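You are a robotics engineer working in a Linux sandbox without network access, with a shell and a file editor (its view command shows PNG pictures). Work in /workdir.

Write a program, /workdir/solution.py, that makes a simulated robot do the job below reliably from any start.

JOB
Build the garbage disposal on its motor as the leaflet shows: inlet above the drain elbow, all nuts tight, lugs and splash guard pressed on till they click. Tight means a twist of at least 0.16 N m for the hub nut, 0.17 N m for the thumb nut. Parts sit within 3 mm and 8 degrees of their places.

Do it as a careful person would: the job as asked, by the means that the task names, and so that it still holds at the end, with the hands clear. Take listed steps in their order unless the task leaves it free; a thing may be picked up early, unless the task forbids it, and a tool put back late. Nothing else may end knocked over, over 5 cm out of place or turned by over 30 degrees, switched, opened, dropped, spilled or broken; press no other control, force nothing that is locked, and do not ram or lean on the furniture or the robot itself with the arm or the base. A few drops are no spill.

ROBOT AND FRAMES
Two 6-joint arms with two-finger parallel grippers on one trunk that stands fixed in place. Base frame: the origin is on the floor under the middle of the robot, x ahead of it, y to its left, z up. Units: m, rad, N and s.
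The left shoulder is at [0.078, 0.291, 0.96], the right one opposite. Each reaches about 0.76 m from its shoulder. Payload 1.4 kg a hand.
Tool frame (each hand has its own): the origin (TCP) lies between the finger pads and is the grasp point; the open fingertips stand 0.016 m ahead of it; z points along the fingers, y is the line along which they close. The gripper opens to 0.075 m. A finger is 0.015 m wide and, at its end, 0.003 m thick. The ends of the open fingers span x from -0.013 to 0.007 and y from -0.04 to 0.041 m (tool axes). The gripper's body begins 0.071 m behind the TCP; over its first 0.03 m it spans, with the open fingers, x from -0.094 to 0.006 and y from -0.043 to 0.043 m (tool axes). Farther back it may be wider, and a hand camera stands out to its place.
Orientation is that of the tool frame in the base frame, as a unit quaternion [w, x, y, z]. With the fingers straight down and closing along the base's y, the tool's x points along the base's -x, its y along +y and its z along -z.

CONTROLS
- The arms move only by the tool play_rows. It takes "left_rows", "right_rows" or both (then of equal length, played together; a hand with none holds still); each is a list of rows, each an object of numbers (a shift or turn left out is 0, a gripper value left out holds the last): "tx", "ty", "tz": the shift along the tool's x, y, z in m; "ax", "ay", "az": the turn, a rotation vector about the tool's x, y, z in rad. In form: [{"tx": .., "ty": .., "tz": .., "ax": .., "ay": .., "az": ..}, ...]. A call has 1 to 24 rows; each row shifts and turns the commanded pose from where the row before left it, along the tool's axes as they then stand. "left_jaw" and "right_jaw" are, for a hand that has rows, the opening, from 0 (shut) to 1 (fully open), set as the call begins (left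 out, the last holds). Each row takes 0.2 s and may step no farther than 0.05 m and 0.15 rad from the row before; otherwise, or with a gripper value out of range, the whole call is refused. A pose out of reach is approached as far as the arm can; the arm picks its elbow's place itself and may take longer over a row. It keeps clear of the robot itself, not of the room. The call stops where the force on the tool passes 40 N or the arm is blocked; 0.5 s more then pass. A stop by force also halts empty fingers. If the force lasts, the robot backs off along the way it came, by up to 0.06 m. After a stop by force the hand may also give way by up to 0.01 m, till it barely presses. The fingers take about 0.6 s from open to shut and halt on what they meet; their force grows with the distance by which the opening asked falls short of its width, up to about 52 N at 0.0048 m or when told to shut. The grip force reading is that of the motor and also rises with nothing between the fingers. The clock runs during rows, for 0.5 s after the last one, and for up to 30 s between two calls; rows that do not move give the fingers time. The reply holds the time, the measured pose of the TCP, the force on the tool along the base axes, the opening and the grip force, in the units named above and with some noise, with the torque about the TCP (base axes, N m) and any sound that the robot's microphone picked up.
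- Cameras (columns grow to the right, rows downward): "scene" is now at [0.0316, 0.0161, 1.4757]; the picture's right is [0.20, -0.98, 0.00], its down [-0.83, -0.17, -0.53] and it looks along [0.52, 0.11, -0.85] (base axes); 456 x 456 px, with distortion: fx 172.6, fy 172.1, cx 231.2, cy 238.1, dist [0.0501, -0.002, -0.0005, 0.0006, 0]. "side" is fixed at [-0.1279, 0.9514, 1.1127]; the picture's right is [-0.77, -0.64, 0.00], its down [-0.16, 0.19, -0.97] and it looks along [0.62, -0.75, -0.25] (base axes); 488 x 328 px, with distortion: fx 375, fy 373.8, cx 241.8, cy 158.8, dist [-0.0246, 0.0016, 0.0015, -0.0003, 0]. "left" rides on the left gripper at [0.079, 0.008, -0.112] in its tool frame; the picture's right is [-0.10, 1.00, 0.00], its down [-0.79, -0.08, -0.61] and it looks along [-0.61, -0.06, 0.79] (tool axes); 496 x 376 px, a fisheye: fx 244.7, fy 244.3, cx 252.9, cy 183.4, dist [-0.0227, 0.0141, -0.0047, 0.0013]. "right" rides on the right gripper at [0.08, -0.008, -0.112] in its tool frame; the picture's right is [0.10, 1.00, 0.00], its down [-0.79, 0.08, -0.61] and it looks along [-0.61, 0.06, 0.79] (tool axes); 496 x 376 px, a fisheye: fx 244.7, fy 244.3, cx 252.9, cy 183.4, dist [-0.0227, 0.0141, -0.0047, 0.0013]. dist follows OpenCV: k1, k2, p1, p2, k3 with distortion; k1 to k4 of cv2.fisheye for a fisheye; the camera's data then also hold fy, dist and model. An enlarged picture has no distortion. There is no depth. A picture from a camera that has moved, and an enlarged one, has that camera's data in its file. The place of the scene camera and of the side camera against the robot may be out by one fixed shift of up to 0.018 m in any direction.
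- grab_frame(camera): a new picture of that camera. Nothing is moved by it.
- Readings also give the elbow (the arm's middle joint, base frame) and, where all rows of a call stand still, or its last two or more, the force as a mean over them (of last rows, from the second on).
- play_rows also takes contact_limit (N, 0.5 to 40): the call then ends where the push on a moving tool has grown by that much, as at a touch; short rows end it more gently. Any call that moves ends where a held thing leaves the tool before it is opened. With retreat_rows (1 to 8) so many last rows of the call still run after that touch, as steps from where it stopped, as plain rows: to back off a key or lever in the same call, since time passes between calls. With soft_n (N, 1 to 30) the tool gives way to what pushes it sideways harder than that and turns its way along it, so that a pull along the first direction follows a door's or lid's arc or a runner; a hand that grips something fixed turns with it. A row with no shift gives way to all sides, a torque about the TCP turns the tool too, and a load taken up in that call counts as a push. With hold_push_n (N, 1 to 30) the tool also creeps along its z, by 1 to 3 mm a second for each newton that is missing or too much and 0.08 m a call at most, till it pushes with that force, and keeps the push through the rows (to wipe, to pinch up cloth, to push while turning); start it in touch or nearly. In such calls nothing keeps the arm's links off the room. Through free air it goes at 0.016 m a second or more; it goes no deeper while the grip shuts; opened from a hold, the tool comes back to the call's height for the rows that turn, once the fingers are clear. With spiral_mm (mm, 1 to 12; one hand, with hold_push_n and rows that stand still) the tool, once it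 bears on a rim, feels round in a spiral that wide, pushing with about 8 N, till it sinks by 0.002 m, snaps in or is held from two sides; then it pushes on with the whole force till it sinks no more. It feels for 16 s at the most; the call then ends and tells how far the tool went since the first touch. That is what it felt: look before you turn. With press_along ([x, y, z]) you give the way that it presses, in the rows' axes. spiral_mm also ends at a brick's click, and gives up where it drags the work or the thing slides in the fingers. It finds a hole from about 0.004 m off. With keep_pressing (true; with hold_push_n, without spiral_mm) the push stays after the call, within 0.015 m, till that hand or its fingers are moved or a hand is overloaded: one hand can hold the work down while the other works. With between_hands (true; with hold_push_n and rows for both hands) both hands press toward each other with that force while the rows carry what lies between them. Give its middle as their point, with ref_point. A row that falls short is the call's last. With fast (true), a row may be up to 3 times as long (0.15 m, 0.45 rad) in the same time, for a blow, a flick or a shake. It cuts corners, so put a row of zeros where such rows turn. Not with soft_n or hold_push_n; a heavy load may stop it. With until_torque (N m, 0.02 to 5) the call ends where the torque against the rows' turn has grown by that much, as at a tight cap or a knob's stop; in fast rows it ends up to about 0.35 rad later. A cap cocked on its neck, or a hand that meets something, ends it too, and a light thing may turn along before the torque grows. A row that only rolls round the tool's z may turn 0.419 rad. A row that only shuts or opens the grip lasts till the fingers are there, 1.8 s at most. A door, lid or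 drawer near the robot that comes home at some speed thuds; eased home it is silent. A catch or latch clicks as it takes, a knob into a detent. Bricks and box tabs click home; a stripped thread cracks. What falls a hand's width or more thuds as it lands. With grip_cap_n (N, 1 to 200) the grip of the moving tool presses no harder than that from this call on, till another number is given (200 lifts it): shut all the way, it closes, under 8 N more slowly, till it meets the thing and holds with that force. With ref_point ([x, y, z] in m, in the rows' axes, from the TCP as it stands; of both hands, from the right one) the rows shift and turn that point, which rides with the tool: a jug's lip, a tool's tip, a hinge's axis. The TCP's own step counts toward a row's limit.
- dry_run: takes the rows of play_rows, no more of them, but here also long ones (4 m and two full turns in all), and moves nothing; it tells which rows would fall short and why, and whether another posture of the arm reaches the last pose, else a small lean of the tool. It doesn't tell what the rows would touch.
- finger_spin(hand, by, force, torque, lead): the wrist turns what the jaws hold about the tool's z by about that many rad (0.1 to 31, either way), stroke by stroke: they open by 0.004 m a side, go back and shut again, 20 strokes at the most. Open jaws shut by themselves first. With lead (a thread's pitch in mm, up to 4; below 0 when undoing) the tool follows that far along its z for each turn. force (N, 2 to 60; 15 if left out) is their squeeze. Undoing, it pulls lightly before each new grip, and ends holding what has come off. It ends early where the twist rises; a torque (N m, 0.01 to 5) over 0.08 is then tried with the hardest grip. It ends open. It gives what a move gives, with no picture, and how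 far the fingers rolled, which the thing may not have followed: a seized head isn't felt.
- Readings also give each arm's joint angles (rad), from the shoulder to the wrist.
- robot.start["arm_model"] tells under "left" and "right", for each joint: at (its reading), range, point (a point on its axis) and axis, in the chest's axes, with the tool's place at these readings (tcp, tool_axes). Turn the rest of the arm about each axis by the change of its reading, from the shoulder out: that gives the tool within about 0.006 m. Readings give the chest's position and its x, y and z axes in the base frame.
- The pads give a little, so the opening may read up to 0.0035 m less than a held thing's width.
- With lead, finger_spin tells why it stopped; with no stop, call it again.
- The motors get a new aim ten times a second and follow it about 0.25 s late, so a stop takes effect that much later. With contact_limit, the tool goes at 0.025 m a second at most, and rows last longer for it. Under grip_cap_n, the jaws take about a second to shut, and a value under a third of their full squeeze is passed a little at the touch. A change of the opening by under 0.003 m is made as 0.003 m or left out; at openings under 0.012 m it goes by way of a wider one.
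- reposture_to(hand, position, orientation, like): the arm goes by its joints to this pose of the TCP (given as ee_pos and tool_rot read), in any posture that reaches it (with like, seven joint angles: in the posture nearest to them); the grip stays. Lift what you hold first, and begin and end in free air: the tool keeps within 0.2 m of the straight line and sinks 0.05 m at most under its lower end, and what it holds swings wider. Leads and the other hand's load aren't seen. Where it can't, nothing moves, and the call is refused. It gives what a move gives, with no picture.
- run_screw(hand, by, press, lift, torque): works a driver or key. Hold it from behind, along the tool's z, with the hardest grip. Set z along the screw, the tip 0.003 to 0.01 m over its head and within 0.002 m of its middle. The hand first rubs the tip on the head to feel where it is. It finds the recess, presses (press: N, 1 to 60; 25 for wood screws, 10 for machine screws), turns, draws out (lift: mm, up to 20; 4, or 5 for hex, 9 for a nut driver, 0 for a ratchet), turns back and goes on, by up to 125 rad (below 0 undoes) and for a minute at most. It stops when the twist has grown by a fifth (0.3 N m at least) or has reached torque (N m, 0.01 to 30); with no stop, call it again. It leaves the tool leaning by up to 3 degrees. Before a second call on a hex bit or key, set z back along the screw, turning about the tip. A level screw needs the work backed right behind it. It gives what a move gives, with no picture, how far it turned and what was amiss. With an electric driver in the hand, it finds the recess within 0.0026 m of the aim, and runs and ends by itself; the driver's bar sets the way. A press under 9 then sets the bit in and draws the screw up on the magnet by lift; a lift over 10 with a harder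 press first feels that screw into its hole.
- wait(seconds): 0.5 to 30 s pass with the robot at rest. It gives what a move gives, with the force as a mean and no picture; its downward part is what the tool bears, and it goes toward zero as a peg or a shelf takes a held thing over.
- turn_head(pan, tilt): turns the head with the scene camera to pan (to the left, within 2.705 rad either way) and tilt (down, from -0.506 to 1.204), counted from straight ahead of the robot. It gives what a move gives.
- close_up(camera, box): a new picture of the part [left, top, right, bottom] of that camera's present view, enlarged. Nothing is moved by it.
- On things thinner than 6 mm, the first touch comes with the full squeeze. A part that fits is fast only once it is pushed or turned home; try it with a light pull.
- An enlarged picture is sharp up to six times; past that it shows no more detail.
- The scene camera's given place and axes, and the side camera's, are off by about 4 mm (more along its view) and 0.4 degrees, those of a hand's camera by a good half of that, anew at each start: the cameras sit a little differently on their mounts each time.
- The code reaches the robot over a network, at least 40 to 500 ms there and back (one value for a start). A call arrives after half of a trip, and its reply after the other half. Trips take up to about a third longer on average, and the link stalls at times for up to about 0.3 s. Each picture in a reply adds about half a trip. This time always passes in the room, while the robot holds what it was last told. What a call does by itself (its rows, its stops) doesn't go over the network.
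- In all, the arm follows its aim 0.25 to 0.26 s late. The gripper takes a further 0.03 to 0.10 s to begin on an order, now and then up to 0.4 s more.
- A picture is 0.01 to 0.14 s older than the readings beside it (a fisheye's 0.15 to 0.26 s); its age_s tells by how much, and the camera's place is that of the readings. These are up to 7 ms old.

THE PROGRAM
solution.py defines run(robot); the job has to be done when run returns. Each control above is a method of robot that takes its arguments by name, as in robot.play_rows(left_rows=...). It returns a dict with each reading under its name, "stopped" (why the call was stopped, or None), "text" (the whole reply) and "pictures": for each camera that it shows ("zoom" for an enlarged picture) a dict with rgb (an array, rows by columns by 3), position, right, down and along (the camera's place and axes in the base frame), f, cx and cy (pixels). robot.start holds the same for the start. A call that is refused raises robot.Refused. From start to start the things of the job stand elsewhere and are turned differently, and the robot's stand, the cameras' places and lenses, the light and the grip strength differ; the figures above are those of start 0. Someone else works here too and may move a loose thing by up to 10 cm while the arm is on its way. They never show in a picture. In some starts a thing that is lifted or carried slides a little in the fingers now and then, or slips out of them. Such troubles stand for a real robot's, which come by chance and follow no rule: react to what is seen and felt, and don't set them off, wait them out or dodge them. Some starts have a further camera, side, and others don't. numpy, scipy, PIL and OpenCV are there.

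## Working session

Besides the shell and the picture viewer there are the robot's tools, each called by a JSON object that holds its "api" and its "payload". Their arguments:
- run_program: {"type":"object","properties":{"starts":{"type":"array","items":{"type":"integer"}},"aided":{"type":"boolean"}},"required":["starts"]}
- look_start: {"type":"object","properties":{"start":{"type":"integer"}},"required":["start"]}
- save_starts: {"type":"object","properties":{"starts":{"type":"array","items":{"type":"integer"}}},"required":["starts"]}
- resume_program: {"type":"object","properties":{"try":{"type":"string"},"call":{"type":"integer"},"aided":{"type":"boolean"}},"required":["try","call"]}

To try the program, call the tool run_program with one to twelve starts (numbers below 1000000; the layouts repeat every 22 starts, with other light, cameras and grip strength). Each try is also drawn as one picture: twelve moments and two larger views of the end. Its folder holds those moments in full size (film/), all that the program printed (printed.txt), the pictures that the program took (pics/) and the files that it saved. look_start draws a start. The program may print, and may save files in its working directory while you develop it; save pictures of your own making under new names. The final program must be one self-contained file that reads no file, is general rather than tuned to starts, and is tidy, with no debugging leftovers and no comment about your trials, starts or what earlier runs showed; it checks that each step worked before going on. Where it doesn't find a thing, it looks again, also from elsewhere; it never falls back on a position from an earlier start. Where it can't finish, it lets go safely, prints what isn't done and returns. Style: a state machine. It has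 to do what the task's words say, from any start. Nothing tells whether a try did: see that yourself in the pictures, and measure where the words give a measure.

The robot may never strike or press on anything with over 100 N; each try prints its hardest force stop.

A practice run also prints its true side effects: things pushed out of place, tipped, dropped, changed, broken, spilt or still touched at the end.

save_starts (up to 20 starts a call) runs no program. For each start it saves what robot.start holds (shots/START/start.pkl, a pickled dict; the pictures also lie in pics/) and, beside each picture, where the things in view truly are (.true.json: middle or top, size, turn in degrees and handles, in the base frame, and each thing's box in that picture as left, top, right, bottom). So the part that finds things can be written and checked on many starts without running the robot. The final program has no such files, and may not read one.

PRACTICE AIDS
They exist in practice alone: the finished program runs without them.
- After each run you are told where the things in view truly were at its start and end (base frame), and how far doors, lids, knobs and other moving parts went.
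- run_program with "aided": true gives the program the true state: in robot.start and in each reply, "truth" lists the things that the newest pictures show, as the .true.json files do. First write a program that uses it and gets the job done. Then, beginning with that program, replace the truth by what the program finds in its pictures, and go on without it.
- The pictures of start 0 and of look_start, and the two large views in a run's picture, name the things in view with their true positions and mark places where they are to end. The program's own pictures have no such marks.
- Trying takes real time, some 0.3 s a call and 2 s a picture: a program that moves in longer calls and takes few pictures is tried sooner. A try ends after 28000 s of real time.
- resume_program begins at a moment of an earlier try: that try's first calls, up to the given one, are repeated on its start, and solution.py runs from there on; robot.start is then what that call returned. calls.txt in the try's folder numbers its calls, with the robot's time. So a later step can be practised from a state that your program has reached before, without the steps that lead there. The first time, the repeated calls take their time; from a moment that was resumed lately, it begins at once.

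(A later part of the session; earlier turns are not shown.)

```bash
cd /workdir; cat src/d_kin.py src/e_arm.py
```

```text
# ---------------------------------------------------------------- arm geometry

SIDES = {'left': 1, 'right': -1}
UPPER_ARM, FOREARM = np.array([0, 0, 0.264]), np.array([0.245, 0, 0.06])
WRIST, HAND = np.array([0, 0, -0.074]), np.array([-0.044, 0, -0.1663])
LIMITS = np.array([[-2.5, 2.5], [-1.53, 2.05], [-1.53, 1.48], [-3.1, -0.035], [-1.53, 1.53], [-2.05, 2.05]])


def arm_base(side):
    return np.array([0.06, 0.3 * side, 0.96])


def chain(a, side):
    """A point on each joint's axis, the axes, and the pose of the TCP."""
    points, axes, p, R = [], [], arm_base(side), np.eye(3)
    for angle, axis, link in zip(a, (2, 1, 1, 1, 0, 2), ((0.02, 0, 0), UPPER_ARM, FOREARM, WRIST, (0, 0, 0), HAND)):
        points.append(p)
        axes.append(R[:, axis])
        R = R @ rot(axis, angle)
        p = p + R @ link
    return np.array(points), np.array(axes), pose(p, R @ FINGERS_DOWN)


def solve_arm(T, side):
    """Joint angles for a pose of the TCP, and the reach in m that is left to spare (below 0: out of reach)."""
    R = T[:3, :3] @ FINGERS_DOWN
    knuckle = T[:3, 3] - R @ HAND - arm_base(side)
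    swing = np.arctan2(knuckle[1], knuckle[0])
    M = rot(2, -swing) @ R
    pitch = np.arctan2(M[0, 2], M[2, 2])
    r = np.hypot(*knuckle[:2]) - 0.02 - WRIST[2] * np.sin(pitch)
    z = knuckle[2] - WRIST[2] * np.cos(pitch)
    upper, fore, span = norm(UPPER_ARM), norm(FOREARM), np.hypot(r, z)
    bend = np.arccos(np.clip((span ** 2 - upper ** 2 - fore ** 2) / (2 * upper * fore), -1, 1))
    shoulder = np.arctan2(r, z) - np.arctan2(fore * np.sin(bend), upper + fore * np.cos(bend))
    elbow = bend - np.arctan2(FOREARM[0], FOREARM[2])
    a = np.array([swing, shoulder, elbow, pitch - shoulder - elbow, -np.arcsin(np.clip(M[1, 2], -1, 1)),
                  np.arctan2(M[1, 0], M[1, 1])])
    room = np.minimum(a - LIMITS[:, 0], LIMITS[:, 1] - a).min()
    return a, min(upper + fore - span, 0.2 * room)


def joint_loads(a):
    """Rough gravity torques (N m) on the six joints."""
    upper, fore, hand = a[1], a[1] + a[2], a[1] + a[2] + a[3]
    wrist = -1.5 * np.sin(hand)
    elbow = wrist + 4.6 * np.cos(fore) + 1.1 * np.sin(fore)
    return np.array([0, elbow + 8.1 * np.sin(upper), elbow, wrist, -0.65 * np.sin(a[4]) * np.cos(hand), 0])


class Calibration:
    """Maps what an arm reads to where its hand truly is; learnt from the views of the hand's camera.

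    The errors are: joint offsets, a nudge of the base, a nudge of the tool, and the give of the joints under load."""

    PRIOR = np.r_[np.array([0.7, 0.7, 1, 3.5, 2.5, 2.5]) * DEG, [25 * MM] * 2, 8 * MM, [0.6 * DEG] * 3,
                  [1.5 * MM] * 3, [0.4 * DEG] * 3, np.array([0, 0.1, 0.1, 0.6, 1, 0]) * DEG + 1e-9]
    PLAY = spread(1.5, 0.35)

    def __init__(self, side, first):
        self.side, self.errors = side, np.zeros(24)
        self.sightings = [(solve_arm(first, side)[0], first, spread((12, 12, 8), 6))]
        self.base = self.tool = np.eye(4)
        self.update()

    def bend(self, a):
        return self.errors[:6] + self.errors[18:] * joint_loads(a)

    def true_pose(self, a):
        return self.base @ chain(a + self.bend(a), self.side)[2] @ self.tool

    def angles(self, T):
        """The angles to be read with the hand truly at T, and the reach left to spare."""
        a, spare = solve_arm(inv(self.base) @ T @ inv(self.tool), self.side)
        a = a - self.bend(a - self.bend(a))
        return a, min(spare, 0.2 * np.minimum(a - LIMITS[:, 0], LIMITS[:, 1] - a).min())

    def slopes(self, a):
        points, axes, T = chain(a + self.bend(a), self.side)
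        joints = np.r_[np.cross(axes, T[:3, 3] - points).T, axes.T]
        base = np.eye(6)
        base[:3, 3:] = -skew(T[:3, 3] - arm_base(self.side))
        return np.c_[joints, base, np.kron(np.eye(2), T[:3, :3]), joints * joint_loads(a)]

    def doubt(self, a):
        """Covariance of the hand's true pose."""
        J = self.slopes(a)
        return J @ self.cov @ J.T + self.PLAY

    def learn(self, a, T, cov):
        self.sightings.append((a, T, cov + self.PLAY))
        self.update()

    def update(self):
        for round_ in range(3):
            H, g = np.diag(self.PRIOR ** -2), -self.errors / self.PRIOR ** 2
            for a, T, cov in self.sightings:
                miss, J, W = apart(T, self.true_pose(a)), self.slopes(a), np.linalg.inv(cov)
                if round_:
                    W = W / (1 + miss @ W @ miss / 20)
                H, g = H + J.T @ W @ J, g + J.T @ W @ miss
            self.cov = np.linalg.inv(H)
            self.errors = self.errors + self.cov @ g
            centre = pose(arm_base(self.side))
            self.base = nudge(centre, self.errors[6:12]) @ inv(centre)
            self.tool = nudge(np.eye(4), self.errors[12:18])


# ---------------------------------------------------------------- one arm with its hand and camera

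FULL_GAP = 0.075
ROW_KEYS = ('tx', 'ty', 'tz', 'ax', 'ay', 'az')
QUIVER = np.array([0.007, 0.011, -0.008, 0.008, -0.010, 0.010])
STIFFNESS = np.array([80, 80, 80, 10, 10, 10])


class Setback(Exception):
    """A step did not work out; the job goes on by looking and trying again. The thing, if any, may lie elsewhere."""

    def __init__(self, text, thing=None):
        super().__init__(text)
        self.thing = thing


class Arm:
    """Poses are true ones, as far as the calibration knows them. Moves are relative to where the hand has got to."""

    def __init__(self, robot, name):
        self.robot, self.name, self.side = robot, name, SIDES[name]
        self.base = arm_base(self.side)
        self.held = self.hold = self.grip = None
        self.clicked = self.trusted = False
        self.take(robot.start)
        self.aim, self.lead = self.read, np.zeros(6)
        self.model = Calibration(self.side, self.read)
        self.lens = robot.start['pictures'][name]
        self.mount = inv(self.read) @ camera_pose(self.lens)

    def take(self, reply):
        w, x, y, z = reply[self.name + '_tool_rot']
        self.read = pose(reply[self.name + '_ee_pos'], Rotation.from_quat([x, y, z, w]).as_matrix())
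        self.angles = solve_arm(self.read, self.side)[0]
        self.gap = reply[self.name + '_finger_gap']
        self.force, self.twist = np.array(reply[self.name + '_force']), reply[self.name + '_ft_torque'][2]
        self.clicked |= any(sound in str(reply.get('heard')) for sound in ('snap', 'click'))
        if reply.get('heard'): note('HEARD', reply['heard'])  #DBG
        return reply

    @property
    def T(self):
        return self.model.true_pose(self.angles)

    @property
    def load(self):
        """The pose of the held thing."""
        return self.T @ self.hold

    def spare(self, T):
        return self.model.angles(T)[1]

    # ---- moving

    def follow(self, postures, step=0.025, gap=None, before=0, after=0, learn=0.0, **options):
        """Leads the hand through a list of joint angles, with still rows before and after. In free air, the share
        learn of what it then falls short by is added to all later commands. False if a torque ended it."""
        turn = 0.44 if options.get('fast') else 0.145
        aims = [self.aim] * before
        for a in postures:
            start = aims[-1] if aims else self.aim
            d = apart(nudge(chain(a, self.side)[2], self.lead), start)
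            n = int(np.ceil(max(norm(d[:3]) / step, norm(d[3:]) / turn, 1e-6)))
            aims += [nudge(start, d * k / n) for k in range(1, n + 1)]
        aims += aims[-1:] * after
        if gap is not None:
            options[self.name + '_jaw'] = float(np.clip(gap / FULL_GAP, 0, 1))
        for first in range(0, len(aims), 24):
            rows = []
            for aim in aims[first:first + 24]:
                D, self.aim = inv(self.aim) @ aim, aim
                rows.append(dict(zip(ROW_KEYS, map(float, np.r_[D[:3, 3], rot_log(D[:3, :3])]))))
            try:
                stopped = self.take(self.robot.play_rows(**{self.name + '_rows': rows}, **options))['stopped']
            except self.robot.Refused as refusal:
                stopped = 'was refused a move: %s' % refusal
            if stopped:
                self.aim = nudge(self.read, self.lead)
                if 'torque grew' in stopped:
                    return False
                lost = self.held if 'left the tool' in stopped else None
                if lost:
                    lost.T, lost.squash, self.held = self.load, 1.0, None
                raise Setback('the %s arm %s' % (self.name, stopped), lost)
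        if learn:
            self.lead = self.lead + learn * apart(chain(postures[-1], self.side)[2], self.read)
        return True

    def move(self, *poses, **options):
        """Goes in straight lines through the poses."""
        return self.follow([self.model.angles(T)[0] for T in poses], **options)

    def shift(self, d, **options):
        return self.move(shifted(self.T, d), **options)

    def settle(self, T, learn=0.6, **options):
        """Goes to T and quivers there, less and less, so that the joints' friction does not hold it off."""
        a = self.model.angles(T)[0]
        return self.follow([a + k * QUIVER for k in (1, -0.8, 0.6, -0.4, 0.2, 0)], 0.02, learn=learn, **options)

    def arrive(self, T, **options):
        """Settles at T in free air, and does so again while the hand is still off it."""
        for _ in range(4):
            self.settle(T, 0.8, **options)
            note('   arrive', apart(self.T, T))  #DBG
            if norm(apart(T, self.T)[:3]) < 2.5 * MM:
                break

    def jiggle(self, start, end, step=2.5 * MM, **options):
        """Goes slowly from one pose to another, with a slight quiver."""
        n = 1 + int(norm(end[:3, 3] - start[:3, 3]) / step)
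        return self.follow([self.model.angles(blend(start, end, k / n))[0] + (k < n) * 0.5 * (-1) ** k * QUIVER
                            for k in range(1, n + 1)], **options)

    def pushing(self, T, force):
        """The angles to ask for, so that the soft joints hold the hand at T while its tips push with the force."""
        a = self.model.angles(T)[0]
        points, axes, hand = chain(a, self.side)
        return a + np.cross(axes, apply(hand, (0, 0, 0.012)) - points) @ force / STIFFNESS

    def jaws(self, gap, force=200.0):
        rows = 1 + int(abs(gap - self.gap) / 0.03) + (4 if force < 200 else 1 if gap == 0 else 0)
        return self.follow([], gap=gap, before=rows, grip_cap_n=force)

    # ---- seeing

    def own_solids(self):
        T = self.T
        return [(fingers_mesh(self.gap), T), (PALM, T), PLATFORM_SOLID]

    def wide_view(self):
        picture = self.robot.grab_frame(camera=self.name)['pictures'][self.name]
        rgb, f, cx, cy = straightened(picture)
        return View(rgb, self.T @ self.mount, f, cx, cy)

    def close_view(self, centre, radius):
        eye = self.T @ self.mount
        box = box_round(self.lens, apply(inv(eye), centre), radius)
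        picture = self.robot.close_up(camera=self.name, box=box)['pictures']['zoom']
        return View(picture['rgb'], eye, picture['f'], picture['cx'], picture['cy'])

    def find_fingers(self):
        """Measures how the camera sits against the open fingers."""
        T = self.T
        view = self.close_view(apply(T, (0, 0, -0.02)), 0.075)
        fit = locate(view, fingers_mesh(self.gap), T, carried(spread(2.5, 0.2), view.T[:3, 3], T[:3, 3]), [(PALM, T)])
        note('fingers', self.name, fit.score, apart(inv(fit.T) @ view.T, self.mount))  #DBG
        if fit.score > 0.45:
            self.mount = inv(fit.T) @ view.T
        return fit.score > 0.45

    def find_self(self, things):
        """Improves the calibration by a view of things whose places are known."""
        view, T = self.wide_view(), self.T
        hand = pose(T[:3, 3])
        solids = [(t.kind.mesh, inv(hand) @ t.T) for t in things
                  if t is not self.held and view.inside(view.project(t.at), -30)]
        if len(solids) < 2:
            return False
        scene = joined(solids)
        scene.middle, scene.radius = apply(view.T, (0, 0, 0.25)) - T[:3, 3], 0.15
        doubt = self.model.doubt(self.angles)
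        unsure = doubt[3:, 3:].trace() > (2.5 * DEG) ** 2
        others = self.own_solids() + ([(self.held.mesh, self.load)] if self.held else [])
        fit = locate(view, scene, hand, 2 * doubt, others, np.array([0, -3, 3, -6, 6]) * DEG if unsure else (0,))
        fit = refine(view, scene, fit.T, hand, spread(20, 5), others, (3, 1.5))
        note('self', self.name, fit.score, fit.points, apart(hand @ inv(fit.T) @ T, T))  #DBG
        if fit.score < 0.5 or fit.points < 120:
            return False
        self.model.learn(self.angles, hand @ inv(fit.T) @ T, 3 * fit.cov)
        return True
```

```bash
cd /workdir; cat src/f_plan.py
```

```text
# ---------------------------------------------------------------- keeping clear

def hand_points():
    """Points on the hand in the tool frame (with the fingers shut), and the side that each moves to as they open."""
    points = []
    for z in (16, 11, 5, -3, -13, -24, -34, -46, -63):
        back, front, inner, outer = (np.interp(z, FINGER[:, 0], column) for column in FINGER.T[1:])
        for x in np.linspace(back, front, 2 + int((front - back) / 9)):
            points += [(x, s * y, z, s) for s in (1, -1) for y in (inner, outer)]
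    points += [(x, y, z, 0) for x in np.linspace(-94, 6, 6) for y in np.linspace(-44, 44, 5) for z in (-64, -100)]
    points += [(-44 + 34 * np.cos(a), 34 * np.sin(a), z, 0) for a in np.arange(8) * np.pi / 4 for z in (-135, -170, -200)]
    points += [(x, y, z, 0) for x in (30, 55, 72, 98) for y in (-18, 18) for z in (-106, -134)]
    points = np.array(points, float)
    return points[:, :3] * MM, np.outer(points[:, 3], (0, 0.5, 0))


HAND_POINTS, HAND_OPENING = hand_points()
LINE_OF_SIGHT = np.linspace((0.079, 0, -0.112), (0.02, 0, 0), 12)
PLATFORM = np.array([[-0.08, -0.44, 0.80], [0.166, 0.44, 0.86]])
PLATFORM_SOLID = (Mesh(block(*(PLATFORM.T.ravel() / MM))), np.eye(4))


class Obstacles:
    """The bulk of some things, the table and the robot's platform."""

    def __init__(self, things):
        tubes = []
        for thing in things:
            t = thing.kind.tubes
            if lean_of(thing.T) > 12 * DEG:
                X = apply(thing.T, thing.kind.points)
                middle = X.mean(0)
                tubes.append([[*middle[:2], 0, norm((X - middle)[:, :2]).max(), X[:, 2].min(), X[:, 2].max()]])
            else:
                middles = apply(thing.T, np.c_[t[:, :2], t[:, 4]])
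                tubes.append(np.c_[middles[:, :2], t[:, 2:4], middles[:, 2], middles[:, 2] + t[:, 5] - t[:, 4]])
        self.tubes = np.concatenate(tubes) if tubes else np.zeros((0, 6))

    def distance(self, X, most=0.04):
        """How near the points come to a thing or the platform."""
        t = self.tubes
        if X[:, 0].min() < PLATFORM[1, 0] + most:
            most = min(most, norm(np.maximum(np.maximum(PLATFORM[0] - X, X - PLATFORM[1]), 0)).min())
        lo, hi = X.min(0) - most, X.max(0) + most
        t = t[(t[:, 5] > lo[2]) & (t[:, :2] + t[:, 3:4] > lo[:2]).all(1) & (t[:, :2] - t[:, 3:4] < hi[:2]).all(1)]
        if not len(t):
            return most
        X = X[X[:, 2] <= t[:, 5].max() + most]
        r = np.hypot(X[:, :1] - t[:, 0], X[:, 1:2] - t[:, 1])
        out = np.maximum(r - t[:, 3], np.where(t[:, 2] > 0, t[:, 2] - r, -1))
        over = np.maximum(X[:, 2:] - t[:, 5], t[:, 4] - X[:, 2:])
        d = np.hypot(np.maximum(out, 0), np.maximum(over, 0)) + np.minimum(np.maximum(out, over), 0)
        return min(d.min(), most)

    def room(self, T, gap, load=None):
        """How near the hand at T, and the points of its load in the tool frame, come to a thing or the table."""
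        X = HAND_POINTS + gap * HAND_OPENING
        X = apply(T, X if load is None else np.concatenate([X, load]))
        return min(self.distance(X), X[:, 2].min() - TABLE_Z + 4 * MM)

    def elbow_room(self, arm, a):
        """How near the forearm and the wrist come to a thing."""
        points = apply(arm.model.base, chain(a, arm.side)[0])
        return self.distance(np.r_[np.linspace(points[3], points[2], 8)[:5], points[4:5]], 0.08) - 0.045


def posture_near(arm, T):
    """Joint angles for T, or for a pose near it that is in easy reach."""
    a = arm.model.angles(T)[0]
    stretch = max(-1.0 - a[2], 0)
    a += stretch * np.array([0, -0.5, 1, -0.5, 0, 0])
    return np.clip(a, LIMITS[:, 0] + 0.03, LIMITS[:, 1] - 0.03)


def drawn_in(arm, T, radius):
    """T drawn toward the arm's base till its wrist is within the radius."""
    knuckle = (apply(T, FINGERS_DOWN @ HAND) - arm.base) * (1, 1, 0)
    return shifted(T, knuckle * min(radius / norm(knuckle) - 1, 0))


def climbs(arm, T, z, sidesteps):
    """Ways from T up to the height z as lists of joint angles: straight up, after a step aside, or by the shoulder."""
    rise, reach = max(z - T[2, 3], 0), norm((T[:3, 3] - arm.base)[:2])
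    heights = np.linspace(0, rise, 2 + int(rise / 0.09))[1:]
    ways = [[posture_near(arm, raised(T, h)) for h in heights]]
    if rise > 0 and reach > 0.45:
        ways.append([arm.model.angles(T)[0] - np.array([0, 1, 0, -0.3, 0, 0]) * rise / (reach - 0.08)])
    for S in (shifted(T, 0.04 * heading(a)) for a in sidesteps if rise > 0.03):
        ways.append([posture_near(arm, raised(S, h)) for h in (0.01, *heights)])
    return ways


def routes_between(arm, start, goal, sidesteps):
    first, last = arm.model.angles(start)[0], arm.model.angles(goal)[0]
    routes = [[first, last]]
    for z in np.arange(min(start[2, 3], goal[2, 3]) + 0.03, 1.16, 0.03):
        high = [raised(T, max(z - T[2, 3], 0)) for T in (start, goal)]
        insides = [[posture_near(arm, drawn_in(arm, T, radius)) for T in high] for radius in (0.27, 0.19)]
        ways = itertools.product(climbs(arm, start, z, sidesteps), [[], *insides], climbs(arm, goal, z, sidesteps))
        routes += [[first, *inside, last] for inside in insides]
        routes += [[first, *up, *inside, *down[::-1], last] for up, inside, down in ways]
    return [[tuple(a) for a in route] for route in routes]


def way_to(arm, goal, obstacles, gap):
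    """The shortest of a few ways to the goal that keeps clear of the things, as a list of joint angles."""
    start = arm.T
    load = apply(arm.hold, arm.held.kind.points) if arm.held else None
    ends = [(T[:3, 3], obstacles.room(T, gap, load)) for T in (start, goal)]

    @functools.cache
    def rows_needed(a, b):
        d = apart(chain(a, arm.side)[2], chain(b, arm.side)[2])
        return max(norm(d[:3]) / 0.036, norm(d[3:]) / 0.125, np.abs(np.subtract(a, b)).max() / 0.15)

    @functools.cache
    def lack(a, b):
        worst = 0
        for posture in np.linspace(a, b, 2 + int(2 * rows_needed(a, b)))[1:]:
            T = arm.model.true_pose(posture)
            wanted = min(0.022, *(room - 1.5 * MM + 0.25 * norm(T[:3, 3] - p) for p, room in ends))
            worst = max(worst, wanted - obstacles.room(T, gap, load), 0.004 - obstacles.elbow_room(arm, posture))
            if worst > 0.012:
                break
        return worst

    best, least = None, 0.012
    for sidesteps in ((), np.arange(6) * 60 * DEG):
        routes = routes_between(arm, start, goal, sidesteps) if least > 0.003 else []
        for route in sorted(routes, key=lambda route: sum(map(rows_needed, route, route[1:]))):
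            if least > 0 and all(missing < least for missing in map(lack, route, route[1:])):
                best, least = route, max(map(lack, route, route[1:]))
    if best is None:
        raise Setback('no clear way for the %s arm' % arm.name)
    legs = [np.linspace(a, b, 1 + int(np.ceil(rows_needed(a, b) - 1e-3)))[1:] for a, b in zip(best, best[1:])]
    return list(np.concatenate(legs)) or [np.array(best[-1])]


# ---------------------------------------------------------------- choosing grips

def awkwardness(arm, T, gap, rise, obstacles, spare=4 * MM):
    """What speaks against having the hand at T, and up to rise above it; infinite where it can't be."""
    a, left = arm.model.angles(T)
    if left > spare:
        left = min(left, arm.spare(raised(T, rise)))
    if left <= spare:
        return np.inf
    room = obstacles.room(T, gap)
    if room >= 1.5 * MM:
        room = min(room, obstacles.elbow_room(arm, a) - 0.004,
                   *(obstacles.room(raised(T, h), gap) for h in (0.4 * rise, rise)))
    if room < 1.5 * MM:
        return np.inf
    view = obstacles.distance(apply(raised(T, rise / 2), LINE_OF_SIGHT))
    above = min(obstacles.room(raised(T, rise + h), gap) for h in (0.025, 0.05, 0.08))
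    return (2 * np.exp((spare - left) / 0.008) + 3 * np.exp((1.5 * MM - room) / 0.004) + 3 * np.clip(1 - above / 0.015, 0, 1)
            + 4 * np.clip(1 - view / 0.016, 0, 1) + 0.12 * a[5] ** 2 + 0.5 * a[4] ** 2)


def roll_range(arm, axis, grip, obstacles):
    """The widest range of headings of a nut on its axis in which the hand can have it by the grip."""
    outward = bearing(axis - arm.base) - bearing(-grip.T[:3, 0])
    best = run = []
    for yaw in outward + np.arange(-2.1, 2.11, 0.1):
        T = flat(*axis, yaw) @ grip.T
        a, spare = arm.model.angles(raised(T, 0.008))
        free = (spare > 6 * MM and obstacles.elbow_room(arm, a) > 0.008
                and min(obstacles.room(T, grip.width + more) for more in (-0.003, 0.012)) > 3.5 * MM)
        run = run + [yaw] if free else []
        best = max(best, run, key=len)
    return (best[0], best[-1]) if best else (0.0, 0.0)


def best_stroke(arm, axis, kind, obstacles):
    """The grip with which a nut is turned farthest in one stroke, and its first and last heading."""
    if norm((axis - arm.base)[:2]) > 0.6:
        return None, 0.0, 0.0
    holds = [grip for grip in kind.grips[:9] if 0 <= grip.tilt < 40 * DEG]
    strokes = [(grip, *roll_range(arm, axis, grip, obstacles)[::-1]) for grip in holds]
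    grip, first, last = max(strokes, key=lambda s: min(s[1] - s[2], 3.5) - 0.6 * s[0].tilt)
    length = min(first - last, 3.5)
    if kind.name == 'hub nut':
        length = (length + 0.05) // kind.period * kind.period
    return grip, (first + last + length) / 2, (first + last - length) / 2


class Transfer:
    """Which arm takes which thing by which grip, and to which pose."""

    def __init__(self, arm, thing, grip, goal, cost):
        self.arm, self.thing, self.grip, self.goal, self.cost = arm, thing, grip, goal, cost


def cheapest(transfers):
    return min((t for t in transfers if t and t.cost < np.inf), key=lambda t: t.cost, default=None)


class Planner:
    """Weighs the ways to take one thing from place to place among the others."""

    def __init__(self, arms, thing, things):
        self.arms, self.thing = [arm for arm in arms if arm.trusted], thing
        self.obstacles = Obstacles([t for t in things if t is not thing])
        self.known = {}

    def rate(self, arm, T, gap, rise, spare):
        key = (arm.name, gap, rise, spare, (np.round(T[:3], 4) + 0.0).tobytes())
            self.known[key] = awkwardness(arm, T, gap, rise, self.obstacles, spare)

    def near(self, *poses):
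        return [arm for arm in self.arms
                if all(norm((T[:3, 3] - arm.base)[:2]) < 0.72 + self.thing.kind.radius for T in poses)]

    def taking(self, arm, source, grip):
        return self.rate(arm, source @ grip.T, grip.width + 0.014, grip.over + 0.012, 3 * MM)

    def ease(self, source, enough=0.0):
        """The least that speaks against taking the thing from a pose, or the first value found below enough."""
        least = np.inf
        for arm in sorted(self.near(source), key=lambda arm: norm(arm.base - source[:3, 3])):
            for grip in self.thing.kind.grips:
                least = min(least, self.taking(arm, source, grip))
                if least < enough:
                    return least
        return least

    def can_take(self, source):
        return self.ease(source, np.inf) < np.inf

    def best(self, source, goals, rise=0.02, spare=3 * MM, extra=lambda arm, goal: 0.0):
        """The best transfer from the source pose to one of the goals, or None."""
        best, least = None, np.inf
        for arm in self.near(source, goals[0]):
            extras = [extra(arm, goal) for goal in goals]
            for grip in sorted(self.thing.kind.grips, key=lambda g: abs(g.tilt - 12 * DEG)):
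                cost = abs(grip.tilt - 12 * DEG)
                if cost + min(extras) >= least:
                    break
                cost += self.taking(arm, source, grip) + grip.blame
                for goal, more in zip(goals, extras):
                    if cost + more < least:
                        total = cost + more + self.rate(arm, goal @ grip.T, grip.width + 0.006, rise, spare)
                        if total < least:
                            best, least = Transfer(arm, self.thing, grip, goal, total), total
        return best


def turns(T, period):
    """T and its like poses; with no period, T at many headings."""
    return [T @ flat(0, 0, 0, a) for a in np.arange(0, 2 * np.pi - 1e-6, period or 15 * DEG)]


# ---------------------------------------------------------------- where to build

PLACING_REACH = {'stopper': 0.53, 'hopper': 0.55, 'mounting ring': 0.55, 'splash guard': 0.55, 'hub nut': 0.5}
EARS = [STUD_RADIUS * MM * heading(a * DEG) for a in STUD_ANGLES]


def depth_inside(hull, X):
    """How far points lie inside a convex outline."""
    sides = np.roll(hull, -1, axis=0) - hull
    to = X[..., None, :2] - hull
    return ((sides[:, 0] * to[..., 1] - sides[:, 1] * to[..., 0]) / norm(sides)).min(-1)


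def platform_gap(X):
    return norm(np.maximum(np.maximum(PLATFORM[0] - X, X - PLATFORM[1]), 0)[..., :2])


def towed(T, ear, direction):
    """The poses of the motor, a centimetre apart, as it is drawn by an ear and swings in behind it."""
    poses = [T]
    for _ in range(30):
        lever, yaw = T[:3, :3] @ ear, yaw_of(T)
        yaw += 0.01 * np.cross(lever, direction)[2] / (0.055 ** 2 + lever @ lever)
        T = flat(*(apply(T, ear) + 0.01 * direction - rot(2, yaw) @ ear), yaw)
        poses.append(T)
    return poses


def site_cost(arms, T, loose):
    """The bother, counted in extra transfers, of building with the motor at T."""
    def distances(p):
        return np.array([norm((p - apply(arm.model.base, arm.base))[:2]) for arm in arms])

    cost = sum(np.interp(distances(p).min(), (0.18, 0.23, 0.44, 0.48, 0.51, 0.54, 0.6), (8, 0, 0, 0.25, 0.8, 3, 12))
               for p in apply(T, [(0, 0, 0), *EARS]))
    middle = distances(T[:3, 3])
    for thing in loose:
        taking = distances(thing.at)
        over = middle[taking <= max(taking.min(), 0.63)].min() - PLACING_REACH.get(thing.name, 0.57)
        cost += np.interp(over, (-0.07, -0.02, 0.01), (0, 0.25, 1.2))
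    return cost


def in_the_way(path, loose):
    """The loose things that the motor would run into on a path, or that it would end too close to."""
    places = np.array([T[:2, 3] for T in path])
    return [t for t in loose
            if norm(places[-1] - t.at[:2]) < 0.125 + t.kind.radius
            or norm(places[1:] - t.at[:2]).min() < min((0.125 if t.kind.height > 0.04 else 0.09) + t.kind.radius,
                                                       norm(places[0] - t.at[:2]) - 0.002)]


class Tow:
    """A way to draw a thing nearer: the arm, its grip, the thing's path, and the things to clear away first."""

    def __init__(self, arm, thing, grip, path, blocking=()):
        self.arm, self.thing, self.grip, self.path, self.blocking = arm, thing, grip, path, blocking


def grown(T, part):
    """What stands on the site T by the time that a part is due."""
    late = part.name in ('thumb nut', 'mounting ring', 'splash guard', 'stopper')
    return [Thing('motor', T)] + [Thing('hopper', raised(T, 0.149))] * late


def hemmed_in(arms, T, things):
    """The loose things that the disposal, standing at T, would make hard to take, each with how hard."""
    def ease(part, more=()):
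        return Planner(arms, part, [*things, *more]).ease(part.T, 2.0)

    eases = {t: ease(t, grown(T, t)) for t in things if t.loose and norm(t.at - T[:3, 3]) < 0.34}
    return {t: then for t, then in eases.items() if then > 4 and then > ease(t) + 1}


def plan_tow(arms, motor, things, hull, reluctance):
    """The best site for the motor, with the way to draw it there (with no arm, if it is best left where it is)."""
    arms = [arm for arm in arms if arm.trusted]
    loose, rest = [t for t in things if t.loose], [t for t in things if t is not motor and not t.on]
    now = {t: np.inf if t.stuck else Planner(arms, t, things).ease(t.T, 2.0) for t in loose}
    options = [(site_cost(arms, motor.T, loose), None, [motor.T], [])]
    for ear in EARS:
        for swerve in np.arange(-75, 76, 15) * DEG:
            path = towed(motor.T, ear, heading(bearing(motor.T[:3, :3] @ ear) + swerve))
            for n in range(2, len(path)):
                end = path[n][:3, 3]
                if depth_inside(hull, end) < 0.055 or platform_gap(end) < 0.15:
                    break
                blocking = in_the_way(path[:n + 1], loose)
                cost = site_cost(arms, path[n], loose) + reluctance + 0.04 * n + 0.4 * swerve ** 2
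                cost += sum(1 + 10 * t.kind.radius + now[t] / 4 for t in blocking)
                options.append((cost, ear, path[:n + 1], blocking))
    best, least = None, np.inf
    for cost, ear, path, blocking in sorted(options, key=lambda o: o[0]):
        if cost >= least:
            break
        arm = grip = None
        if ear is not None:
            obstacles = Obstacles([t for t in rest if t not in blocking])
            effort, arm, grip = min(
                ((sum(awkwardness(arm, T @ grip.T, 0.036, 0.045, obstacles) for T in (path[0], path[-1])) / 4
                  + abs(grip.tilt - 20 * DEG) + (grip.floor > 0.14) / 2 + grip.blame, arm, grip)
                 for arm in arms for grip in TOW_GRIPS['motor'] if norm(grip.T[:2, 3] - ear[:2]) < 0.04),
                key=lambda hold: hold[0])
            cost += effort
        if cost < least:
            hemmed = hemmed_in(arms, path[-1], [t for t in rest if t not in blocking])
            cost += sum(1 + min(now[t], 9) + 30 * (then == np.inf == now[t]) for t, then in hemmed.items())
            if cost < least:
                best, least = Tow(arm, motor, grip, path, blocking + [t for t in hemmed if now[t] < 4]), cost
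    return best


def plan_draw(planner):
    """The best way to draw a part that lies too far away into easy reach, or None."""
    thing, best, least = planner.thing, None, np.inf
    for arm, grip in itertools.product(planner.arms, TOW_GRIPS.get(thing.name, ())):
        effort = planner.rate(arm, thing.T @ grip.T, grip.width + 0.014, 0.03, 3 * MM)
        for swerve in np.array([0, -20, 20, -40, 40]) * DEG if effort < least else ():
            path = towed(thing.T, grip.T[:3, 3] * (1, 1, 0), heading(bearing(arm.base - thing.at) + swerve))
            free = [*itertools.takewhile(lambda T: planner.obstacles.distance(apply(T, thing.kind.points)) > 0.006
                                         and planner.obstacles.room(T @ grip.T, grip.width) > 0.004, path[1:16])]
            left = norm((path[len(free)][:3, 3] - arm.base)[:2]) - 0.61
            cost = effort + swerve ** 2 + 40 * max(left, 0) + planner.rate(arm, path[len(free)] @ grip.T, 0.04, 0.03, 0)
            if len(free) >= 3 and cost < least:
                best, least = Tow(arm, thing, grip, path[:1] + free), cost
    return best


def free_spots(thing, things, hull, arms):
    """Free places on the table for a thing, well apart, the handiest for these arms first."""
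    X = grid(0.015)
    X = X[(depth_inside(hull, X) > thing.kind.foot - 0.012) & (platform_gap(X) > 0.07 + thing.kind.radius)]
    room = np.full(len(X), 0.05)
    for other in (t for t in things if t is not thing and not t.on):
        if other.name == 'leaflet':
            x, y, _ = apply(inv(other.T), X).T
            gap = np.hypot(np.maximum(-x, 0), np.maximum(np.abs(y) - 0.21, 0)) - 0.03
        else:
            gap = norm((X - other.at)[:, :2]) - other.kind.radius - (0.012 if other.name == 'motor' else 0)
        room = np.minimum(room, gap - thing.kind.radius)
    X, room = X[room > 0.014], room[room > 0.014]
    cost = sum(((norm((X - arm.base)[:, :2]) - 0.38) / 0.15) ** 2 for arm in arms) - 40 * room
    spots = []
    for p in X[np.argsort(cost)]:
        if len(spots) < 14 and all(norm(p - q) > 0.04 for q in spots):
            spots.append(p)
    return spots


def set_aside(planner, spots, onward=lambda T: 0.0):
    """The best transfer of a thing to one of the free spots, given what it costs to take it on from there."""
    thing, best = planner.thing, None
    for n, spot in enumerate(spots):
        if best and best.cost < 1 + n:
            break
        for yaw in np.arange(0, thing.kind.period or 1e-6, 30 * DEG):
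            transfer = planner.best(thing.T, turns(flat(*spot, yaw), thing.kind.period))
            if transfer and (best is None or transfer.cost < best.cost):
                transfer.cost += onward(transfer.goal) + 0.1 * n
                best = cheapest([best, transfer])
    return best
```

```bash
cd /workdir; cat src/h_skills.py
```

```text
def unshaded(eye, X, things):
    """Which points of the table show from the point eye past the tall things."""
    clear = np.ones(len(X), bool)
    for thing in (t for t in things if t.name in PIPES):
        for height in np.array([0.2, 0.55, 0.9]) * thing.kind.height:
            passing = X + (eye - X) * height / (eye[2] - TABLE_Z)
            clear &= norm((passing - thing.at)[:, :2]) > thing.kind.foot + 0.015
    return clear


def in_sight(eye, X):
    """Which points a hand's camera at the pose eye has near and in view beside its fingers."""
    x, y, z = apply(inv(eye), X).T
    return (np.abs(x) < 0.9 * z) & (y < -0.12 * z) & (y > -0.8 * z) & (z < 0.6)


def lookouts(arm, obstacles, rolls=(-1.2, -0.6, 0, 0.6, 1.2)):
    """Poses in free air from which the hand's camera overlooks the table."""
    poses = [pose(arm.base + radius * heading(swing) + 0.04 * UP, tool_axes(swing, tilt) @ rot(2, roll))
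             for swing in np.arange(-1.2, 1.3, 0.2) for roll in rolls
             for radius, tilt in ((0.22, 0), (0.3, 0), (0.3, 0.35), (0.37, 0.1), (0.45, 0.4), (0.54, 0.7))]
    return [T for T in poses if (T[0, 3] > 0.24 or T[1, 3] * arm.side > 0.28) and arm.spare(T) > 0.012
            and obstacles.room(T, FULL_GAP) > 0.039 and obstacles.elbow_room(arm, arm.model.angles(T)[0]) > 0.03]


def as_held(arm, goal):
    """A goal for the held thing, turned by as much as the thing is turned in the fingers."""
    return goal @ flat(0, 0, 0, yaw_of(arm.grip.T @ arm.hold))


# ---------------------------------------------------------------- handling things

class Bench:
    """The arms, the head, what is known of the things, and the basic ways to find and move them."""

    def __init__(self, robot):
        self.head, self.arms = Head(robot), [Arm(robot, name) for name in SIDES]
        self.things, self.hull = [], None

    def named(self, name):
        return [t for t in self.things if t.name == name]

    @property
    def motor(self):
        return self.named('motor')[0]

    def others(self, *left_out):
        return [t for t in self.things if t not in left_out]

    def missing(self):
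        return [name for name, count in COUNTS.items() for _ in range(count - len(self.named(name)))]

    def planner(self, thing, *left_out):
        return Planner(self.arms, thing, self.others(*left_out))

    # ---- getting about

    def travel(self, arm, goal, gap=None):
        """Takes the hand to the goal through free air."""
        postures = way_to(arm, goal, Obstacles(self.others(arm.held)), max(gap or 0, arm.gap))
        arm.follow(postures, 0.048, gap, after=1, learn=0.5)
        note('travel', arm.name, len(postures), goal, apart(goal, arm.T))  #DBG

    def stow(self, *arms):
        """Folds arms away to their sides, out of the scene camera's view and of each other's way."""
        for arm in arms:
            away = 1.45 * arm.side
            home = pose(arm.base + 0.17 * heading(away) + 0.05 * UP, tool_axes(away))
            if norm(arm.T[:3, 3] - home[:3, 3]) > 0.07:
                self.travel(arm, home)

    def reach(self, arm, goal, gap=None):
        self.stow(*(other for other in self.arms if other is not arm))
        self.travel(arm, goal, gap)

    # ---- finding things

    def outline_table(self):
        """Notes the outline within which things have been seen to stand on the table."""
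        X = [t.at[:2] + t.kind.foot * heading(a)[:2] for t in self.things if t.name != 'leaflet' for a in range(7)]
        X = np.array(X + ([] if self.hull is None else list(self.hull)), np.float32)
        self.hull = cv2.convexHull(X)[:, 0].astype(float)

    def survey(self):
        """Checks the known things and seeks the missing ones with the scene camera."""
        self.stow(*self.arms)
        wide, first = self.head.wide_view(), self.hull is None
        bare = self.head.bare = self.head.find_table(wide)
        if first:
            self.things = self.head.find_leaflet(wide)
        view = self.head.table_view(bare)
        for thing in [t for t in self.things if t.loose and all(t is not arm.held for arm in self.arms)]:
            if self.is_gone(view, thing):
                self.things.remove(thing)
        self.things += search(view, self.missing(), bare, self.things, self.head.table)
        note('survey', self.missing()); shot(view, [t.solid for t in self.things], 'survey')  #DBG
        if len(self.things) < 4:
            raise Setback('too few of the parts show')
        if first:
            self.head.straighten(view, self.things)
        self.outline_table()

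    def is_gone(self, view, thing):
        """Whether the view shows a thing's place clearly, and the thing is not there."""
        mesh, others = thing.kind.mesh, [t.solid for t in self.others(thing)] + [PLATFORM_SOLID]
        fit = locate(view, mesh, thing.T, spread((2, 2, 0.5), (0.2, 0.2, 3)), others)
        note('still there', thing.name, fit.score, fit.points)  #DBG
        return fit.score < 0.45 and fit.points > 0.7 * len(outline(view, mesh, thing.T)[0])

    def comb(self, X, weight, views):
        """Seeks the missing things with the hands' cameras, first on the weightiest of the table's points."""
        obstacles = Obstacles(self.things)
        posts = [(arm, T, in_sight(T @ arm.mount, X) & unshaded((T @ arm.mount)[:3, 3], X, self.things))
                 for arm in self.arms if arm.trusted and not arm.held for T in lookouts(arm, obstacles)]
        for _ in range(views if posts else 0):
            arm, T, seen = max(posts, key=lambda post: weight[post[2]].sum())
            if not self.missing() or weight[seen].sum() < 1:
                break
            self.reach(arm, T, FULL_GAP)
            arm.find_self(self.things)
            while self.missing() and weight[seen].sum() > 0.5:
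                near = norm(X[seen, None] - X) < 0.1
                middle = X[seen][np.argmax(near @ (weight * seen))]
                region = seen & (norm(X - middle) < 0.1)
                view = arm.close_view(middle, 0.17)
                table = table_colour(view, X[norm(X - middle) < 0.17])
                self.things += search(view, self.missing(), X[region], self.things, table, arm.own_solids(), 0.03)
                note('comb', arm.name, middle, weight[region].sum(), self.missing()); shot(view, [t.solid for t in self.things], 'comb')  #DBG
                weight = weight * ~region
        self.outline_table()

    def find_motor(self):
        """Measures the motor's place anew with the scene camera."""
        self.stow(*self.arms)
        motor, mesh = self.motor, self.assembly()
        view = self.head.close_view(apply(motor.T, mesh.middle), 0.22)
        for shift, turn in ((10, 20), (40, 60)):
            fit = locate(view, mesh, motor.T, spread((shift, shift, 0.5), (0.2, 0.2, 7)), (),
                         np.arange(-turn, turn + 1, 10) * DEG)
            note('motor', fit.score, fit.points, apart(fit.T, motor.T)); shot(view, [(mesh, fit.T)], 'motor')  #DBG
            if fit.score > 0.55:
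                motor.T = level(fit.T, TABLE_Z)
                return
        raise Setback('the motor does not show', motor)

    def assembly(self):
        """The motor with what can be seen of the fitted parts, as one mesh in the motor's frame."""
        parts = [t for t in self.things if t.on]
        if any(t.name == 'hopper' for t in parts):
            parts = [t for t in parts if t.name not in ('seal', 'turntable', 'lug', 'hub nut', 'grind ring')]
        return joined([(t.kind.mesh, inv(self.motor.T) @ t.T) for t in [self.motor, *parts]])

    # ---- seeing with the hand

    def sight(self, arm, thing):
        """The pose of a thing as this hand's camera sees it."""
        kind = thing.kind
        view = arm.close_view(apply(thing.T, kind.mesh.middle), kind.mesh.radius + 0.012)
        cov = carried(arm.model.doubt(arm.angles), arm.T[:3, 3], thing.at) + spread((3, 3, 0), (0, 0, 4))
        yaws = all_yaws(kind) - kind.period / 2 if 0 < kind.period < 1.1 else (0,)
        others = arm.own_solids() + [t.solid for t in self.others(thing) if norm((t.at - thing.at)[:2]) < 0.2]
        fit = locate(view, kind.mesh, thing.T, cov, others, yaws)
        note('sight', thing.name, fit.score, fit.points, apart(fit.T, thing.T)); shot(view, [(kind.mesh, fit.T)], 'sight ' + thing.name, others)  #DBG
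        if fit.score < 0.42:
            raise Setback('the %s is not where it was' % thing.name, thing)
        turn = yaw_of(inv(thing.T) @ fit.T)
        return fit.T @ flat(0, 0, 0, wrap(turn, kind.period or 1e-9) - turn)

    def measure_hold(self, arm):
        """Measures how the thing sits in the fingers; tells how far that is from what was thought."""
        mesh, load, T = arm.held.mesh, arm.load, arm.T
        view = arm.close_view(apply(load, mesh.middle), mesh.radius + 0.01)
        axes = np.kron(np.eye(2), T[:3, :3])
        fits = []
        for shift, turn in ((2, 3), (5, 8)):
            cov = axes @ spread((shift, 0.4, shift), (turn / 2, turn, turn)) @ axes.T
            fits.append(locate(view, mesh, load, carried(cov, apply(T, (0, 0, 0.01)), load[:3, 3]), arm.own_solids()))
            if fits[-1].score > 0.6:
                break
        fit = fits[0] if fits[0].score > fits[-1].score - 0.05 else fits[-1]
        note('hold', arm.held.name, fit.score, fit.points, len(fits), axes.T @ apart(fit.T, load)); shot(view, [(mesh, fit.T)], 'hold ' + arm.held.name, arm.own_solids())  #DBG
        if fit.score < 0.33:
            raise Setback('the %s does not show in the fingers' % arm.held.name)
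        if arm.held.kind.period == 0 and arm.held.squash == 1:
            fit.T = fit.T @ flat(0, 0, 0, yaw_of(inv(fit.T) @ load))
        arm.hold = inv(T) @ fit.T
        return norm(apart(fit.T, load)[:2])

    # ---- taking and leaving

    def hover(self, arm, thing, grip):
        """Brings the open hand over a thing for the grip; gives the thing's pose as the hand sees it."""
        self.reach(arm, raised(thing.T @ grip.T, grip.over + 0.02), max(grip.width + 0.014, 0.036))
        arm.find_self(self.things)
        return self.sight(arm, thing)

    def descend(self, arm, grip, seen, opening):
        """Lowers the hand to the grip on a thing that it has seen at a pose."""
        arm.arrive(raised(seen @ grip.T, grip.over + 0.005), gap=opening)
        arm.settle(seen @ grip.T, 0)
        note('at grasp', apart(arm.T, seen @ grip.T))  #DBG

    def grasp(self, arm, thing, grip):
        """Shuts the fingers on a thing; gives its pose in the tool frame."""
        seen = self.hover(arm, thing, grip)
        self.descend(arm, grip, seen, grip.width + 0.014)
        hold = inv(arm.T) @ seen
        arm.jaws(0, thing.kind.squeeze)
        note('gap', arm.gap)  #DBG
        if not max(grip.width - 0.007, 0.0015) < arm.gap < grip.width + 0.004:
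            raise Setback('the fingers missed the %s' % thing.name, thing)
        hold[1, 3] = inv(grip.T)[1, 3]
        return hold

    def pick(self, arm, thing, grip):
        hold = self.grasp(arm, thing, grip)
        if thing.name == 'seal':
            thing.squash = (arm.gap + MM) / grip.width
            hold = hold @ flat(0, 0, 0, bearing(inv(hold)[:3, 1]) - np.pi / 2)
        arm.held, arm.hold, arm.grip = thing, hold, grip
        arm.shift((0.025 if thing.at[2] < TABLE_Z + 0.02 else 0.045) * UP, step=0.012)

    def let_go(self, arm, room=0.006):
        thing = arm.held
        thing.T, thing.squash, arm.held = arm.load, 1.0, None
        arm.jaws(arm.grip.width + room)
        arm.shift((arm.grip.over + 0.025) * UP, step=0.015)

    def put_down(self, arm, goal):
        thing = arm.held
        self.travel(arm, raised(goal, 0.03) @ inv(arm.hold))
        arm.find_self(self.things)
        with contextlib.suppress(Setback):
            self.measure_hold(arm)
        arm.arrive(raised(goal, 0.008) @ inv(arm.hold))
        arm.jiggle(raised(goal, 0.008) @ inv(arm.hold), raised(goal, -0.006) @ inv(arm.hold))
        self.let_go(arm, 0.012)
        thing.T = level(thing.T, TABLE_Z)
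        thing.T = level(self.sight(arm, thing), TABLE_Z)

    def draw(self, tow):
        """Draws a thing over the table by an ear, which is lifted a little so that the thing slides lightly.
        The pull is raised or eased, leg by leg, as the hand lags behind its aim or runs ahead of it."""
        arm, thing = tow.arm, tow.thing
        lift, pull = (15.0, 4.0) if thing.name == 'motor' else (1.0, 1.0)
        hold = self.grasp(arm, thing, tow.grip)
        poses = [T @ inv(tow.path[0]) @ arm.T for T in tow.path]
        way = poses[-1][:3, 3] - poses[0][:3, 3]
        way /= norm(way)
        arm.follow([arm.pushing(poses[0], lift * UP)], 0.011)
        for leg in [poses[n:n + 3] for n in range(1, len(poses), 3)] + 4 * [poses[-1:]]:
            arm.follow([arm.pushing(T, lift * UP + pull * way) for T in leg], 0.011, after=1)
            lag = (leg[-1][:3, 3] - arm.T[:3, 3]) @ way
            note('  leg', pull, apart(arm.T, leg[-1]), arm.force / 1e3)  #DBG
            if leg[-1] is poses[-1] and lag < 0.008:
                break
            pull = np.clip(pull + 130 * lag, 0, 20)
        thing.T = level(arm.T @ hold, TABLE_Z)
        note('drawn', apart(thing.T, tow.path[-1]), arm.force / 1e3)  #DBG
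        arm.move(thing.T @ inv(hold), step=0.012, after=1)
        arm.jaws(tow.grip.width + 0.014)
        arm.shift((tow.grip.over + 0.025) * UP, step=0.015)
        thing.T = level(self.sight(arm, thing), TABLE_Z)
```

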